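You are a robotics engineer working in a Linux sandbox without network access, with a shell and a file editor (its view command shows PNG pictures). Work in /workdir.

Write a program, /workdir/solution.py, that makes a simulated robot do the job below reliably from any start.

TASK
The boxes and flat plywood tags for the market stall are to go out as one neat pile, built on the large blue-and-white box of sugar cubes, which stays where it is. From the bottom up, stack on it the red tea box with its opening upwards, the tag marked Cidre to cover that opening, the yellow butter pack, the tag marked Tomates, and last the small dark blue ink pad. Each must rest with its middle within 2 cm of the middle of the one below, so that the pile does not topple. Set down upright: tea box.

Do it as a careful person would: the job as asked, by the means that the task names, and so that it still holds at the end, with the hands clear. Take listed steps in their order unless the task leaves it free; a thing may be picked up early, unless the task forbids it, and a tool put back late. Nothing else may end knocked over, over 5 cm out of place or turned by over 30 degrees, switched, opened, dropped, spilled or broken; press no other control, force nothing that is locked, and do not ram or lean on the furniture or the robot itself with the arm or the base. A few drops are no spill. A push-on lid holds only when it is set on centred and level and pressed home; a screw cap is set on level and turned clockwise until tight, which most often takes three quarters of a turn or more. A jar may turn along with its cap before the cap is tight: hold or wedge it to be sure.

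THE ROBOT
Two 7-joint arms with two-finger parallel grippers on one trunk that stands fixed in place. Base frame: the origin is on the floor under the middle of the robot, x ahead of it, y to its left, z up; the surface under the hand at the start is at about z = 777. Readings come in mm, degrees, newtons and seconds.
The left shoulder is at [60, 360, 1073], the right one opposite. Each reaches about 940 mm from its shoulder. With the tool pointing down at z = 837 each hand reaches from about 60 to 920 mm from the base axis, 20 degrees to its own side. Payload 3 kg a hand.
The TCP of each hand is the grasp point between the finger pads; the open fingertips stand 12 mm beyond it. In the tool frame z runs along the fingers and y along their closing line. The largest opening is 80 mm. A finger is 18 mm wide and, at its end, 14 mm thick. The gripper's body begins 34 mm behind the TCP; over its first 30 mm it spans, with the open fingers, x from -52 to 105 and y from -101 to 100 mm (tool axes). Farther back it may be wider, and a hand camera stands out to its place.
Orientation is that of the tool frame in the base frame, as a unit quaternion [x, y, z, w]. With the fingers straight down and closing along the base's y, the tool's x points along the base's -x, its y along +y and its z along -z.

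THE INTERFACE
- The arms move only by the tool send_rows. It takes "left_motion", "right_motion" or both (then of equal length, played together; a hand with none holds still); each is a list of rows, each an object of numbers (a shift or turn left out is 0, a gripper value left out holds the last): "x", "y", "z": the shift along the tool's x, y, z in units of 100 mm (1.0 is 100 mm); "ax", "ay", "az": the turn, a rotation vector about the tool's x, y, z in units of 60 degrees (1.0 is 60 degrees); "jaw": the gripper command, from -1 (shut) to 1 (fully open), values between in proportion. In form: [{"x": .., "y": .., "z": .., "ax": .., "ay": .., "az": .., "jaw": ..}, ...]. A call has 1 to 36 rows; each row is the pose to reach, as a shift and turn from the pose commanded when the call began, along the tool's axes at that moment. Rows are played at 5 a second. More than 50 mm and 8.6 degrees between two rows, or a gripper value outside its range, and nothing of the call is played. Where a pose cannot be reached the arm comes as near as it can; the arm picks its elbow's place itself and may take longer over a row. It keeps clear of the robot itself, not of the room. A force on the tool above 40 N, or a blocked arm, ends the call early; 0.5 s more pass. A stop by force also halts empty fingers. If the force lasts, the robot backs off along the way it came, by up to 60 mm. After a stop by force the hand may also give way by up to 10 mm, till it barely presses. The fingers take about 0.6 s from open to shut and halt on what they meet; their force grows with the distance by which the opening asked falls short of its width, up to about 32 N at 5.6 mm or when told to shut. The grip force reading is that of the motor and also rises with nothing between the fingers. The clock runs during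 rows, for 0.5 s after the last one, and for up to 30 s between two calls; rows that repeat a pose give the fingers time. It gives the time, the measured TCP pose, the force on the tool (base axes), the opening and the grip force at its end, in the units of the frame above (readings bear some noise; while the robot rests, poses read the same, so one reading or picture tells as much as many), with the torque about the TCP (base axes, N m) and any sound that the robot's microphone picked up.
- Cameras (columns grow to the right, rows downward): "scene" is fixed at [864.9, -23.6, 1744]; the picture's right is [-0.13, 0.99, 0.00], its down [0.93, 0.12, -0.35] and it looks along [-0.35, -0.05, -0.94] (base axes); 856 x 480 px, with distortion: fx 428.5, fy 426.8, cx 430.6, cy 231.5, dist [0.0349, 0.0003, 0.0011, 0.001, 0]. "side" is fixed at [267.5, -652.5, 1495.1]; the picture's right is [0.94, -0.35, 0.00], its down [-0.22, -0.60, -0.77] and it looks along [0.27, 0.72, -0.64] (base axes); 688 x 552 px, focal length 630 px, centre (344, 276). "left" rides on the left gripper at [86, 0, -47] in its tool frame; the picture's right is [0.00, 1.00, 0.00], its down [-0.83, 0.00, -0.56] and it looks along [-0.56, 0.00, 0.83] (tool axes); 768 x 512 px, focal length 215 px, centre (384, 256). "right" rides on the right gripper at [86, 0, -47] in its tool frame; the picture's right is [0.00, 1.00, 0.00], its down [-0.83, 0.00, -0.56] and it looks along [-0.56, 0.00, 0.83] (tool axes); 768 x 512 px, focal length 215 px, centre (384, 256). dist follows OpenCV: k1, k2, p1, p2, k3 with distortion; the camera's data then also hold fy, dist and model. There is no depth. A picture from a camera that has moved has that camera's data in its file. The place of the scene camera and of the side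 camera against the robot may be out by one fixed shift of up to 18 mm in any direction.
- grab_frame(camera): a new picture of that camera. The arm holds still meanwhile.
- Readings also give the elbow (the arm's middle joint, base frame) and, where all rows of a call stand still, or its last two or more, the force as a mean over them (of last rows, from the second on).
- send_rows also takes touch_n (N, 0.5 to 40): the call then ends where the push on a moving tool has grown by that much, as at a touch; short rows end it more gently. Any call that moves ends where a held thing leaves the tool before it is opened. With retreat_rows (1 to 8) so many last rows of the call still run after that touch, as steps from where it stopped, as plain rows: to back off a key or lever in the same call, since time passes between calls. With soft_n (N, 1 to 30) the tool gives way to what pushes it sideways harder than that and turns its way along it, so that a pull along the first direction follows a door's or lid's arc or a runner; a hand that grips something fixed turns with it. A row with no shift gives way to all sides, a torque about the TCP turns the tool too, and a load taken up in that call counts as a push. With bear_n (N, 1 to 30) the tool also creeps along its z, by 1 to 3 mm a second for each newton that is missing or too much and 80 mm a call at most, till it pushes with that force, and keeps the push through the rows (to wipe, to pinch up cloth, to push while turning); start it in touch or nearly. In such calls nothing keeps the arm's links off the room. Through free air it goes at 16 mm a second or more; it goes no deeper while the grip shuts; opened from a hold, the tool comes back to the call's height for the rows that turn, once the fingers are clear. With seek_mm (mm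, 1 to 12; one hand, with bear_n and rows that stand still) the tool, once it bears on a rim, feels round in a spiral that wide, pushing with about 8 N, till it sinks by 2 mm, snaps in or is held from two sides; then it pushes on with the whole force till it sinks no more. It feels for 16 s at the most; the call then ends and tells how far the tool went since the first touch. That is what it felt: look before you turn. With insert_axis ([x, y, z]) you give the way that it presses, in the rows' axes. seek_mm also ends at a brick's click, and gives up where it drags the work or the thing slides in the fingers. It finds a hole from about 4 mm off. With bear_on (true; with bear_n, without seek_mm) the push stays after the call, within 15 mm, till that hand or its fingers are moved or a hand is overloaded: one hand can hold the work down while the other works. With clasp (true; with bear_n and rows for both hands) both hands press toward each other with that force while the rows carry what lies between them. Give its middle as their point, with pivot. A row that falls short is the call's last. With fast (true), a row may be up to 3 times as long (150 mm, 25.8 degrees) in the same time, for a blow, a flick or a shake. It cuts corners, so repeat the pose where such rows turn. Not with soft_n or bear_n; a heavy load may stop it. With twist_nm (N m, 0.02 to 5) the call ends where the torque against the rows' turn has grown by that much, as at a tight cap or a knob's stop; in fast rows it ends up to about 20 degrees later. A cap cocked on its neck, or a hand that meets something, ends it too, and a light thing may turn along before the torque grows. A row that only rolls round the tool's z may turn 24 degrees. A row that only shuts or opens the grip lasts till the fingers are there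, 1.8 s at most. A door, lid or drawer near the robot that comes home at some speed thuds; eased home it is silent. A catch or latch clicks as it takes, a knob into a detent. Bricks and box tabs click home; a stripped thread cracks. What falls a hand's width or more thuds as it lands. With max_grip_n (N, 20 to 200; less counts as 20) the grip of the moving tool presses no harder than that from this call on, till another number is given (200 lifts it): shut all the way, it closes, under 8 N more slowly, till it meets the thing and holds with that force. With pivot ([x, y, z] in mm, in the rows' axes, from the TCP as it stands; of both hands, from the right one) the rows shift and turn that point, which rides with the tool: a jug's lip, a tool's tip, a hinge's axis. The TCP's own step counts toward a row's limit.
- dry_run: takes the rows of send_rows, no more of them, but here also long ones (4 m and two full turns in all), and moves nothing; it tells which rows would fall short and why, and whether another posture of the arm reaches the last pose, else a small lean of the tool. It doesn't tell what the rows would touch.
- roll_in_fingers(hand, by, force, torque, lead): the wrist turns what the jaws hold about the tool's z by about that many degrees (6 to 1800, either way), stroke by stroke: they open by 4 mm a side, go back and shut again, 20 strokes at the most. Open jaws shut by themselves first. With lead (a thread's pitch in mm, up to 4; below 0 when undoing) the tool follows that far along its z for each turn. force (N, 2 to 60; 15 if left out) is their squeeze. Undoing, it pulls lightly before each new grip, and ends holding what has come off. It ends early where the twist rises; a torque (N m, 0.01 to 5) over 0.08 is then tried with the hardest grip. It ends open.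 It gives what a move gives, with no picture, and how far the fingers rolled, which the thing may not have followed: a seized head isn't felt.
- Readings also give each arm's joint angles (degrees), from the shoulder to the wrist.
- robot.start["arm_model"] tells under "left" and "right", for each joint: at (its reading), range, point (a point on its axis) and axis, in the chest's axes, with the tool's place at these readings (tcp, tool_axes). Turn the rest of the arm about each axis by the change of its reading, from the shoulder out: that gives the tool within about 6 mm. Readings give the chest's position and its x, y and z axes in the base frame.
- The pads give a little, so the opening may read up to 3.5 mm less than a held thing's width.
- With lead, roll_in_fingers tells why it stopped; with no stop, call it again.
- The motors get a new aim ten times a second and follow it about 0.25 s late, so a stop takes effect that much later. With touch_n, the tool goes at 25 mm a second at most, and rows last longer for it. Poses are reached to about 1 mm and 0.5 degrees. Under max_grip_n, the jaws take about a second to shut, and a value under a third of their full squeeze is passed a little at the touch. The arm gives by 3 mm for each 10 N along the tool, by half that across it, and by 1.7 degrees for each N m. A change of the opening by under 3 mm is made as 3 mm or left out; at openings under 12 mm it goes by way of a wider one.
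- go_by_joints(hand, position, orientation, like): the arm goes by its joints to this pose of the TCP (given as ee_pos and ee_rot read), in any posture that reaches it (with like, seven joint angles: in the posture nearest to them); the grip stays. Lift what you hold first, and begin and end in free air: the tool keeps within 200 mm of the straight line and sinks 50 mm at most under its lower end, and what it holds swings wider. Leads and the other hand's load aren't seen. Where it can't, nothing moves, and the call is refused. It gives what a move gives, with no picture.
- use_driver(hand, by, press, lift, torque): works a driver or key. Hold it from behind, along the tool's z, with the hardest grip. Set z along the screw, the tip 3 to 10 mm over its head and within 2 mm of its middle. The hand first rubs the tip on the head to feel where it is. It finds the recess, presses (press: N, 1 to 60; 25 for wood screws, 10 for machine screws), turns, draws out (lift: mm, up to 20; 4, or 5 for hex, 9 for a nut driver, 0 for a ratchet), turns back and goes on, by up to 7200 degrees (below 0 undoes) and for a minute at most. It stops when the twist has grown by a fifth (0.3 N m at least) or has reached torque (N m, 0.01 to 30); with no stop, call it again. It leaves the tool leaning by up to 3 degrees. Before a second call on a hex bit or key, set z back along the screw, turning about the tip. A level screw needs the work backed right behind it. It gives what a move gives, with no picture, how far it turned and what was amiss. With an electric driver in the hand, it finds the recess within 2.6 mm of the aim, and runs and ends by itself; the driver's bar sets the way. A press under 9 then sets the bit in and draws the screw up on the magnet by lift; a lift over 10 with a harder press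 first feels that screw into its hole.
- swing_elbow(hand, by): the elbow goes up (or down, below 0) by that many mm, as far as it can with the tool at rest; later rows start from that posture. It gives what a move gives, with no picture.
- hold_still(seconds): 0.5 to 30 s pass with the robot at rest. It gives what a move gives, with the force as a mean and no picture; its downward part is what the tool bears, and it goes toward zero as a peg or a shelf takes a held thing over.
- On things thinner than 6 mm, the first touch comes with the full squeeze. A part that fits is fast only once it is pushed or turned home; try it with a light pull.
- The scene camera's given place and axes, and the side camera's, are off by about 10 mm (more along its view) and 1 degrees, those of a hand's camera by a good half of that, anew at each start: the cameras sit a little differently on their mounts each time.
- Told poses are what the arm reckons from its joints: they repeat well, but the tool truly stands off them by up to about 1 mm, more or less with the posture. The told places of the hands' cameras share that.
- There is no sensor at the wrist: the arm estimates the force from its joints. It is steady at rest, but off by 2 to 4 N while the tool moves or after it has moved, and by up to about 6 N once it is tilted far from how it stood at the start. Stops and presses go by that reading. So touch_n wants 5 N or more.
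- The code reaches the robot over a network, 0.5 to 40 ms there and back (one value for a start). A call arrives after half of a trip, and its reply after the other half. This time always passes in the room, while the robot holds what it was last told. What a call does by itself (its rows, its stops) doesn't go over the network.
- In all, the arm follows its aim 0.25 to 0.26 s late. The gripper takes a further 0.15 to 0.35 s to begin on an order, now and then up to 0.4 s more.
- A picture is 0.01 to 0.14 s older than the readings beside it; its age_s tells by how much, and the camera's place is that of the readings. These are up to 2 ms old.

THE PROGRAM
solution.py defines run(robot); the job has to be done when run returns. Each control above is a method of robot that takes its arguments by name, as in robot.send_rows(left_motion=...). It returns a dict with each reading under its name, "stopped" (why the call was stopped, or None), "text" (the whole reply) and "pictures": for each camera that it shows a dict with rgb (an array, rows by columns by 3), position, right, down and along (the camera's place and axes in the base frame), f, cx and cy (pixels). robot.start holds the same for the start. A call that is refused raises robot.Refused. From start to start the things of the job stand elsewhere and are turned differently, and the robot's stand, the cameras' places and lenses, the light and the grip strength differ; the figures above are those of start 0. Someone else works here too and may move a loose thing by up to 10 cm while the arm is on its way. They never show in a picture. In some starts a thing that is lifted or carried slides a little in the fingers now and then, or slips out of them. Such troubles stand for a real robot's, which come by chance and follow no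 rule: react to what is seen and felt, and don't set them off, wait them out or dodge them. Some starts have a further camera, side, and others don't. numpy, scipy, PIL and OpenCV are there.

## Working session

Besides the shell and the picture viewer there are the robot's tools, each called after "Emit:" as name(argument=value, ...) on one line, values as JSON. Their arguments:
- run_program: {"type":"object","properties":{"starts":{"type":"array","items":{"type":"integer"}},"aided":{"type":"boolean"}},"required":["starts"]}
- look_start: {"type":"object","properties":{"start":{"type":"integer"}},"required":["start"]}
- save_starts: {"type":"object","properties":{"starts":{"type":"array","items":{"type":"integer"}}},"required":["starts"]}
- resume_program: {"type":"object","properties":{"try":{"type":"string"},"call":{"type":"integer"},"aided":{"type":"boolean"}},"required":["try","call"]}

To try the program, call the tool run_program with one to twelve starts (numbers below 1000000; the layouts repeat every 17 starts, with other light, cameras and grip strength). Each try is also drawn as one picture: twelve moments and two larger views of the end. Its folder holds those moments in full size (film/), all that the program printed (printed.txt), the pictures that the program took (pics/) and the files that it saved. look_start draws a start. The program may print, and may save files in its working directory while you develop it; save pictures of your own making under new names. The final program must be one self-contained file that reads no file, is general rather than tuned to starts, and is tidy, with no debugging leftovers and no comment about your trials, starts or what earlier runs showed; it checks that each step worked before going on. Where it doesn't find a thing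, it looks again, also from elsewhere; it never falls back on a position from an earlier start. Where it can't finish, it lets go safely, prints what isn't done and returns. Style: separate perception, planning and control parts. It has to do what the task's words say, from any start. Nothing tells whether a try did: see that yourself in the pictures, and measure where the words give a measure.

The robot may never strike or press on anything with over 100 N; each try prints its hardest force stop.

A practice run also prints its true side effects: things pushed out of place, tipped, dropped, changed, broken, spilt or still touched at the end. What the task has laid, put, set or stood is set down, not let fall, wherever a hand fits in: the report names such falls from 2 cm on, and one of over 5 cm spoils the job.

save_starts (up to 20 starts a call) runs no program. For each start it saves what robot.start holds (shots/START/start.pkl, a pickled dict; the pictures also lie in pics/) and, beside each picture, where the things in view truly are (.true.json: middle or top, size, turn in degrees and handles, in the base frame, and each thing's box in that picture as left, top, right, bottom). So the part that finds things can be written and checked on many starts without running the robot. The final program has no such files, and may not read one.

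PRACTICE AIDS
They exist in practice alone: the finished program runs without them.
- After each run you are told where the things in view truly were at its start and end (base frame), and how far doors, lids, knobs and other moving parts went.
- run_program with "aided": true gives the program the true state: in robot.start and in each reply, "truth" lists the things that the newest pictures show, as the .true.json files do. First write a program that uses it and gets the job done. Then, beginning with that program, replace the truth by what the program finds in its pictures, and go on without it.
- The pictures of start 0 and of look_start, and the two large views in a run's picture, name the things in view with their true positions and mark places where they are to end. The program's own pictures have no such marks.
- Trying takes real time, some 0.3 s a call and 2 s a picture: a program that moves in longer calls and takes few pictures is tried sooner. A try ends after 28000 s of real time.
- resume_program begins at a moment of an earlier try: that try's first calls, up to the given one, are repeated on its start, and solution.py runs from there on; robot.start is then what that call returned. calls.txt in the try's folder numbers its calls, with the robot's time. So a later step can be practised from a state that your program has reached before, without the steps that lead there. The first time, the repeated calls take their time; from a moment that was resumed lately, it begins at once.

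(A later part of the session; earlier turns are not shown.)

Emit:
run_program(starts=[172,173,174,175,176])

```text
start 172: the program ran to its end; ended at 312 s after 253 calls; force stops 0; side effects: none; picture: runs/044_start172/film.png
truly, at the start (base frame, mm): tea box middle [731.0, 2.0, 808.0], turned -44.0 degrees; sugar box middle [679.0, -147.0, 796.0], turned 124.0 degrees; plywood crate tag middle [448.0, -133.0, 770.0], turned -44.0 degrees; butter pack middle [486.0, -284.0, 789.0], turned -44.0 degrees; plywood crate tag middle [647.0, 138.0, 770.0], turned -44.0 degrees; ink pad middle [356.0, -162.0, 776.0], turned -44.0 degrees; brown door handle middle [650.0, -685.0, 1041.0], turned to -0.0 degrees (shut 0.0, open 35.0); ashtray middle [791.0, -447.0, 813.0], turned -44.0 degrees
truly, at the end (base frame, mm): tea box middle [679.0, -149.0, 862.0], turned -56.0 degrees; sugar box middle [679.0, -147.0, 796.0], turned 124.0 degrees; plywood crate tag middle [679.0, -148.0, 902.0], turned -55.0 degrees; butter pack middle [677.0, -147.0, 924.0], turned -56.0 degrees; plywood crate tag middle [677.0, -147.0, 945.0], turned -56.0 degrees; ink pad middle [676.0, -146.0, 953.0], turned -56.0 degrees; brown door handle middle [650.0, -685.0, 1041.0], turned to -0.0 degrees (shut 0.0, open 35.0)
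truly, parts that move: brown door handle turns from 0 (shut) to 35 (open) degrees: -0 at the start, -0 to -0 on the way, -0 at the end; clothes peg jaw turns from 0 (shut) to 17 (open) degrees: -0 at the start, -0 to -0 on the way, -0 at the end; clothes peg jaw turns from 0 (shut) to 17 (open) degrees: -0 at the start, -0 to -0 on the way, -0 at the end; clothes peg jaw turns from 0 (shut) to 17 (open) degrees: -0 at the start, -0 to -0 on the way, -0 at the end; clothes peg jaw turns from 0 (shut) to 17 (open) degrees: -0 at the start, -0 to -0 on the way, -0 at the end
Setback with the tea box: stopped in row 5 (right hand): the held thing left the tool; the commanded pose is now the measured one
Setback with the tag Tomates: stopped in row 6 (right hand): the held thing left the tool; the commanded pose is now the measured one
The pile stands.

start 173: the program ran to its end; ended at 408 s after 285 calls; force stops 0; side effects: none; picture: runs/044_start173/film.png
truly, at the start (base frame, mm): tea box middle [801.0, -101.0, 810.0], turned -47.0 degrees; sugar box middle [499.0, -184.0, 798.0], turned 68.0 degrees; plywood crate tag middle [437.0, -42.0, 772.0], turned -47.0 degrees; butter pack middle [636.0, -397.0, 791.0], turned -47.0 degrees; plywood crate tag middle [583.0, -22.0, 772.0], turned -47.0 degrees; ink pad middle [382.0, -298.0, 778.0], turned -47.0 degrees; clothes peg jaw middle [668.0, 29.0, 776.0], turned to -0.0 degrees (shut 0.0, open 17.0); clothes peg middle [677.0, 32.0, 776.0], turned -67.0 degrees; clothes peg jaw middle [672.0, 90.0, 776.0], turned to -0.0 degrees (shut 0.0, open 17.0); clothes peg middle [675.0, 98.0, 776.0], turned -17.0 degrees; clothes peg middle [697.0, -16.0, 776.0], turned 28.0 degrees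; clothes peg jaw middle [700.0, -24.0, 776.0], turned to -0.0 degrees (shut 0.0, open 17.0); clothes peg jaw middle [741.0, 75.0, 776.0], turned to -0.0 degrees (shut 0.0, open 17.0); clothes peg middle [747.0, 81.0, 776.0], turned -37.0 degrees; sink light switch middle [718.0, -587.0, 1112.0], turned to -0.0 degrees (shut 0.0, open 50.0); date stamp middle [775.0, -334.0, 807.0], turned -47.0 degrees
truly, at the end (base frame, mm): tea box middle [500.0, -184.0, 864.0], turned 68.0 degrees; sugar box middle [499.0, -184.0, 798.0], turned 68.0 degrees; plywood crate tag middle [498.0, -185.0, 904.0], turned -111.0 degrees; butter pack middle [498.0, -185.0, 926.0], turned 70.0 degrees; plywood crate tag middle [498.0, -186.0, 947.0], turned -110.0 degrees; ink pad middle [496.0, -192.0, 955.0], turned 71.0 degrees; brown door handle middle [567.0, -761.0, 1043.0], turned to -0.0 degrees (shut 0.0, open 35.0); sink light switch middle [718.0, -587.0, 1112.0], turned to -0.0 degrees (shut 0.0, open 50.0)
truly, parts that move: clothes peg jaw turns from 0 (shut) to 17 (open) degrees: -0 at the start, -0 to -0 on the way, -0 at the end; clothes peg jaw turns from 0 (shut) to 17 (open) degrees: -0 at the start, -0 to -0 on the way, -0 at the end; clothes peg jaw turns from 0 (shut) to 17 (open) degrees: -0 at the start, -0 to -0 on the way, -0 at the end; clothes peg jaw turns from 0 (shut) to 17 (open) degrees: -0 at the start, -0 to -0 on the way, -0 at the end; sink light switch turns from 0 (shut) to 50 (open) degrees: -0 at the start, -0 to -0 on the way, -0 at the end; brown door handle turns from 0 (shut) to 35 (open) degrees: -0 at the start, -0 to -0 on the way, -0 at the end; clothes peg jaw turns from 0 (shut) to 17 (open) degrees: -0 at the start, -0 to -0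 on the way, -0 at the end; brown door turns from 0 (shut) to 92 (open) degrees: 0 at the start, 0 to 0 on the way, 0 at the end
Setback with the ink pad: the ink pad does not show where it should be
Setback with the ink pad: the ink pad does not show where it should be
Setback with the ink pad: stopped in row 3 (right hand): the held thing left the tool; the commanded pose is now the measured one
The pile stands.

start 174: the program ran to its end; ended at 313 s after 311 calls; force stops 0; side effects: none; picture: runs/044_start174/film.png
truly, at the start (base frame, mm): tea box middle [630.0, 1026.0, 825.0], turned 5.0 degrees; sugar box middle [574.0, 597.0, 813.0], turned 106.0 degrees; plywood crate tag middle [344.0, 479.0, 787.0], turned 5.0 degrees; butter pack middle [474.0, 386.0, 806.0], turned 5.0 degrees; plywood crate tag middle [377.0, 652.0, 787.0], turned 5.0 degrees; ink pad middle [346.0, 382.0, 793.0], turned 5.0 degrees; clothes peg jaw middle [452.0, 835.0, 791.0], turned to -0.0 degrees (shut 0.0, open 17.0); clothes peg middle [443.0, 837.0, 791.0], turned 80.0 degrees; brown door middle [968.0, -57.0, 1019.0], turned to 0.0 degrees (shut 0.0, open 92.0); clothes peg jaw middle [390.0, 843.0, 791.0], turned to -0.0 degrees (shut 0.0, open 17.0); clothes peg middle [393.0, 851.0, 791.0], turned -15.0 degrees; brown door handle middle [944.0, 251.0, 1058.0], turned to -0.0 degrees (shut 0.0, open 35.0); date stamp middle [740.0, 699.0, 822.0], turned 5.0 degrees; clothes peg jaw middle [345.0, 884.0, 791.0], turned to -0.0 degrees (shut 0.0, open 17.0); clothes peg middle [341.0, 892.0, 791.0], turned 35.0 degrees
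truly, at the end (base frame, mm): tea box middle [575.0, 596.0, 879.0], turned -74.0 degrees; sugar box middle [574.0, 597.0, 813.0], turned 106.0 degrees; plywood crate tag middle [576.0, 598.0, 919.0], turned 106.0 degrees; butter pack middle [577.0, 597.0, 941.0], turned 105.0 degrees; plywood crate tag middle [574.0, 596.0, 962.0], turned -72.0 degrees; ink pad middle [576.0, 595.0, 971.0], turned 108.0 degrees; clothes peg jaw middle [390.0, 843.0, 791.0], turned to -0.0 degrees (shut 0.0, open 17.0); clothes peg middle [393.0, 851.0, 791.0], turned -15.0 degrees; clothes peg jaw middle [345.0, 884.0, 791.0], turned to -0.0 degrees (shut 0.0, open 17.0); clothes peg middle [341.0, 892.0, 791.0], turned 35.0 degrees; clothes peg middle [443.0, 837.0, 791.0], turned 80.0 degrees; clothes peg jaw middle [452.0, 835.0, 791.0], turned to -0.0 degrees (shut 0.0, open 17.0)
truly, parts that move: clothes peg jaw turns from 0 (shut) to 17 (open) degrees: -0 at the start, -0 to -0 on the way, -0 at the end; brown door turns from 0 (shut) to 92 (open) degrees: 0 at the start, 0 to 0 on the way, 0 at the end; clothes peg jaw turns from 0 (shut) to 17 (open) degrees: -0 at the start, -0 to -0 on the way, -0 at the end; brown door handle turns from 0 (shut) to 35 (open) degrees: -0 at the start, -0 to -0 on the way, -0 at the end; clothes peg jaw turns from 0 (shut) to 17 (open) degrees: -0 at the start, -0 to -0 on the way, -0 at the end; clothes peg jaw turns from 0 (shut) to 17 (open) degrees: -0 at the start, -0 to -0 on the way, -0 at the end; clothes peg jaw turns from 0 (shut) to 17 (open) degrees: -0 at the start, -0 to -0 on the way, -0 at the end
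The pile stands.

start 175: the program ran to its end; ended at 317 s after 242 calls; force stops 0; side effects: none; picture: runs/044_start175/film.png
truly, at the start (base frame, mm): tea box middle [880.0, -11.0, 823.0], turned -46.0 degrees; sugar box middle [703.0, -43.0, 811.0], turned -15.0 degrees; plywood crate tag middle [464.0, -10.0, 786.0], turned -46.0 degrees; butter pack middle [473.0, -276.0, 804.0], turned -46.0 degrees; plywood crate tag middle [533.0, 32.0, 786.0], turned -46.0 degrees; ink pad middle [466.0, -130.0, 791.0], turned -46.0 degrees; sink light switch middle [733.0, -484.0, 1125.0], turned to -0.0 degrees (shut 0.0, open 50.0); brown door handle middle [583.0, -660.0, 1056.0], turned to -0.0 degrees (shut 0.0, open 35.0); ashtray middle [734.0, -427.0, 828.0], turned -46.0 degrees; clothes peg jaw middle [739.0, 155.0, 789.0], turned to -0.0 degrees (shut 0.0, open 17.0); clothes peg middle [735.0, 163.0, 789.0], turned 29.0 degrees; clothes peg jaw middle [706.0, 208.0, 789.0], turned to -0.0 degrees (shut 0.0, open 17.0); clothes peg middle [715.0, 211.0, 789.0], turned -66.0 degrees; clothes peg jaw middle [709.0, 269.0, 789.0], turned to -0.0 degrees (shut 0.0, open 17.0); clothes peg middle [713.0, 277.0, 789.0], turned -16.0 degrees; clothes peg jaw middle [779.0, 254.0, 789.0], turned to -0.0 degrees (shut 0.0, open 17.0)
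truly, at the end (base frame, mm): tea box middle [704.0, -43.0, 877.0], turned -15.0 degrees; sugar box middle [703.0, -43.0, 811.0], turned -15.0 degrees; plywood crate tag middle [704.0, -43.0, 918.0], turned -14.0 degrees; butter pack middle [703.0, -43.0, 939.0], turned -15.0 degrees; plywood crate tag middle [703.0, -42.0, 960.0], turned -15.0 degrees; ink pad middle [702.0, -43.0, 969.0], turned -15.0 degrees; sink light switch middle [733.0, -484.0, 1125.0], turned to -0.0 degrees (shut 0.0, open 50.0); brown door handle middle [583.0, -660.0, 1056.0], turned to -0.0 degrees (shut 0.0, open 35.0)
truly, parts that move: sink light switch turns from 0 (shut) to 50 (open) degrees: -0 at the start, -0 to -0 on the way, -0 at the end; brown door handle turns from 0 (shut) to 35 (open) degrees: -0 at the start, -0 to -0 on the way, -0 at the end; clothes peg jaw turns from 0 (shut) to 17 (open) degrees: -0 at the start, -0 to -0 on the way, -0 at the end; clothes peg jaw turns from 0 (shut) to 17 (open) degrees: -0 at the start, -0 to -0 on the way, -0 at the end; clothes peg jaw turns from 0 (shut) to 17 (open) degrees: -0 at the start, -0 to -0 on the way, -0 at the end; clothes peg jaw turns from 0 (shut) to 17 (open) degrees: -0 at the start, -0 to -0 on the way, -0 at the end; brown door turns from 0 (shut) to 92 (open) degrees: 0 at the start, 0 to 0 on the way, 0 at the end; clothes peg jaw turns from 0 (shut) to 17 (open) degrees: -0 at the start, -0 to -0 on the way, -0 at the end
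Setback with the ink pad: the ink pad does not show where it should be
The pile stands.

start 176: the program ran to its end; ended at 345 s after 230 calls; force stops 0; side effects: none; picture: runs/044_start176/film.png
truly, at the start (base frame, mm): tea box middle [740.0, 121.0, 810.0], turned -42.0 degrees; sugar box middle [789.0, -92.0, 798.0], turned -130.0 degrees; plywood crate tag middle [570.0, -2.0, 773.0], turned -42.0 degrees; butter pack middle [664.0, -156.0, 791.0], turned -42.0 degrees; plywood crate tag middle [627.0, 77.0, 773.0], turned -42.0 degrees; ink pad middle [534.0, -58.0, 778.0], turned -42.0 degrees; clothes peg jaw middle [787.0, 303.0, 776.0], turned to -0.0 degrees (shut 0.0, open 17.0); clothes peg middle [795.0, 306.0, 776.0], turned -62.0 degrees; clothes peg jaw middle [786.0, 364.0, 776.0], turned to -0.0 degrees (shut 0.0, open 17.0); clothes peg middle [789.0, 372.0, 776.0], turned -12.0 degrees; clothes peg middle [818.0, 261.0, 776.0], turned 33.0 degrees; clothes peg jaw middle [823.0, 253.0, 776.0], turned to -0.0 degrees (shut 0.0, open 17.0); brown door handle middle [746.0, -592.0, 1043.0], turned to -0.0 degrees (shut 0.0, open 35.0); ashtray middle [880.0, -349.0, 815.0], turned -42.0 degrees
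truly, at the end (base frame, mm): tea box middle [789.0, -94.0, 864.0], turned -10.0 degrees; sugar box middle [789.0, -92.0, 798.0], turned -130.0 degrees; plywood crate tag middle [789.0, -92.0, 904.0], turned -9.0 degrees; butter pack middle [788.0, -92.0, 926.0], turned -9.0 degrees; plywood crate tag middle [788.0, -92.0, 947.0], turned -9.0 degrees; ink pad middle [786.0, -91.0, 956.0], turned -9.0 degrees; brown door handle middle [746.0, -592.0, 1043.0], turned to -0.0 degrees (shut 0.0, open 35.0)
truly, parts that move: clothes peg jaw turns from 0 (shut) to 17 (open) degrees: -0 at the start, -0 to -0 on the way, -0 at the end; clothes peg jaw turns from 0 (shut) to 17 (open) degrees: -0 at the start, -0 to -0 on the way, -0 at the end; clothes peg jaw turns from 0 (shut) to 17 (open) degrees: -0 at the start, -0 to -0 on the way, -0 at the end; brown door handle turns from 0 (shut) to 35 (open) degrees: -0 at the start, -0 to -0 on the way, -0 at the end; clothes peg jaw turns from 0 (shut) to 17 (open) degrees: -0 at the start, -0 to -0 on the way, -0 at the end; clothes peg jaw turns from 0 (shut) to 17 (open) degrees: -0 at the start, -0 to -0 on the way, -0 at the end
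Setback with the tag Cidre: the tag Cidre does not show where it should be
The pile stands.
```

```bash
cd /workdir && python3 tools/layers.py /tmp/lay2.png 044_start172:679,-147,796 044_start173:499,-184,798 044_start174:574,597,813 044_start175:703,-43,811 044_start176:789,-92,798; cmp solution.py runs/044_start176/solution.py && echo same; grep -n "open(\|imwrite\|imread\|pickle\|truth\|np.load\|np.save" solution.py; grep -n "^import\|^from" solution.py; for r in runs/043_start1* runs/044_start1*; do echo "$r $(grep -c 'left the tool' $r/printed.txt)"; done; cat runs/043_start1*/printed.txt | grep -v "left the tool" | sort | uniq -c
```

```text
same
7:import contextlib
8:import functools
9:import itertools
10:from dataclasses import dataclass, replace
12:import cv2
13:import numpy as np
14:from scipy import ndimage
15:from scipy.optimize import least_squares
16:from scipy.spatial import cKDTree
17:from scipy.spatial.transform import Rotation
runs/043_start160 3
runs/043_start161 0
runs/043_start162 2
runs/043_start163 1
runs/043_start164 0
runs/043_start165 0
runs/043_start166 0
runs/043_start167 0
runs/043_start168 0
runs/043_start169 2
runs/043_start170 2
runs/043_start171 3
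runs/044_start172 2
runs/044_start173 1
runs/044_start174 0
runs/044_start175 0
runs/044_start176 0
      1 Setback with the butter pack: the butter pack does not show where it should be
      1 Setback with the ink pad: the hand met something on its way down
      1 Setback with the ink pad: the ink pad does not show where it should be
      1 Setback with the tag Tomates: there is nothing between the fingers
      1 Setback with the tea box: the tea box does not show where it should be
     12 The pile stands.
```

View /workdir/runs/044_start176/film.png

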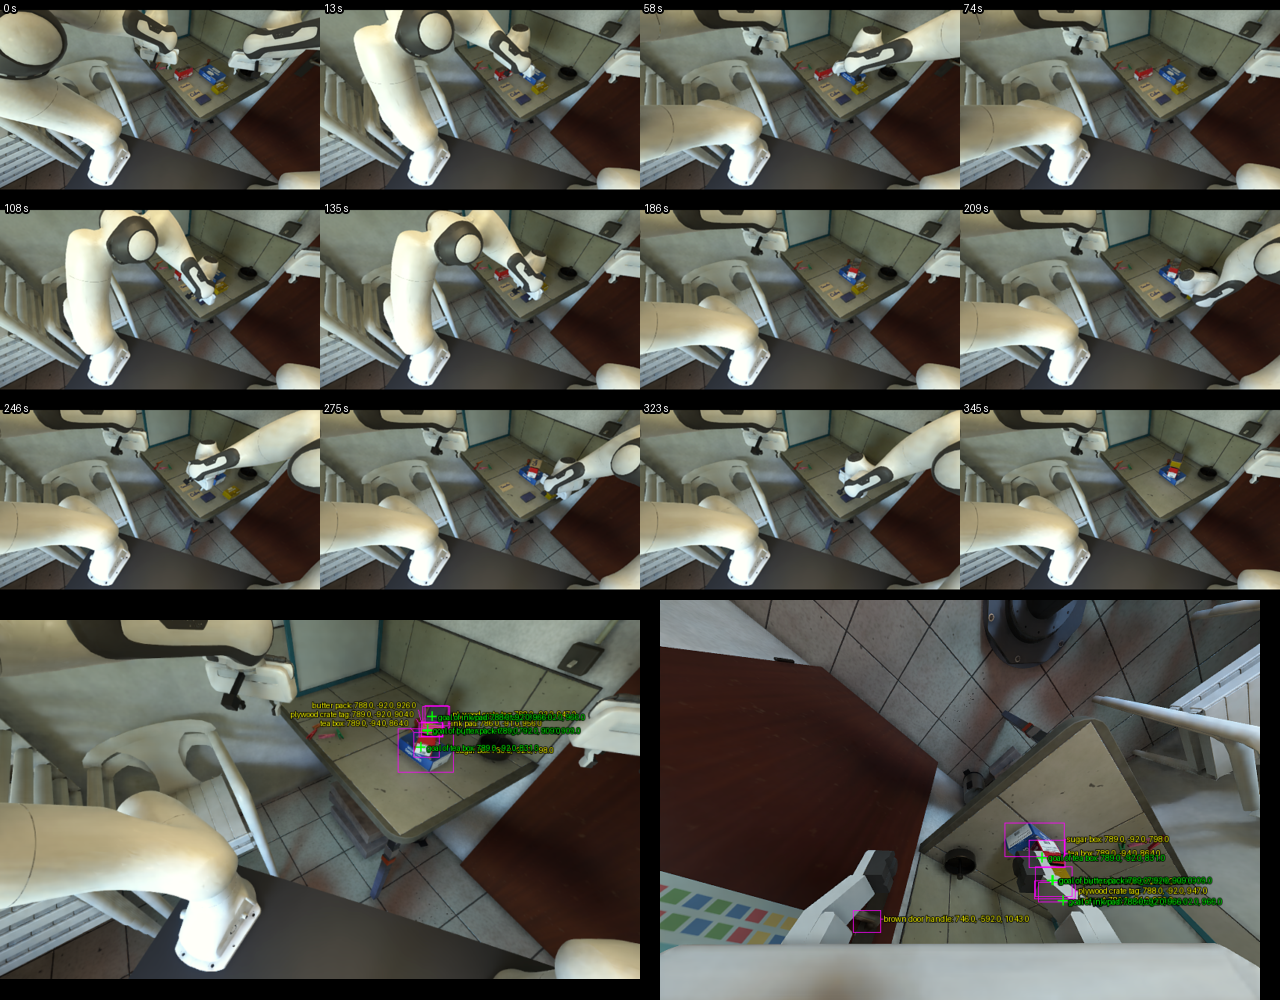

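View /tmp/lay2.png

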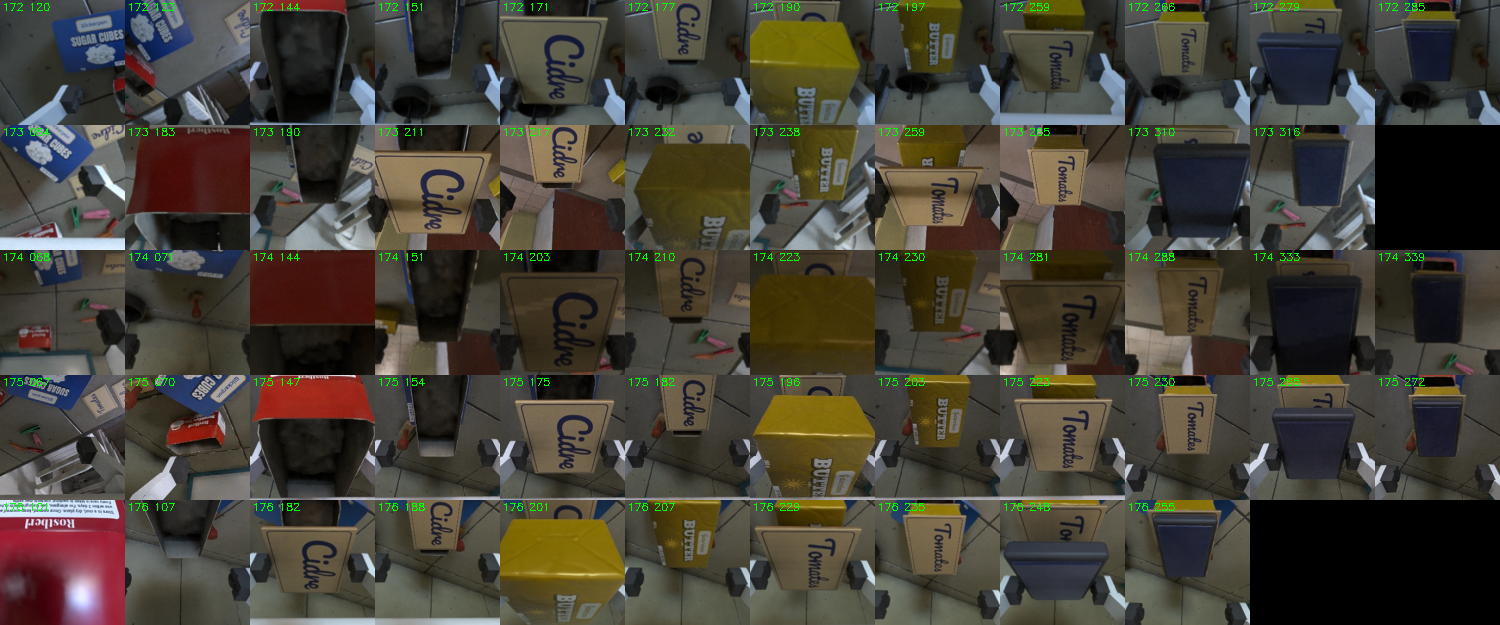

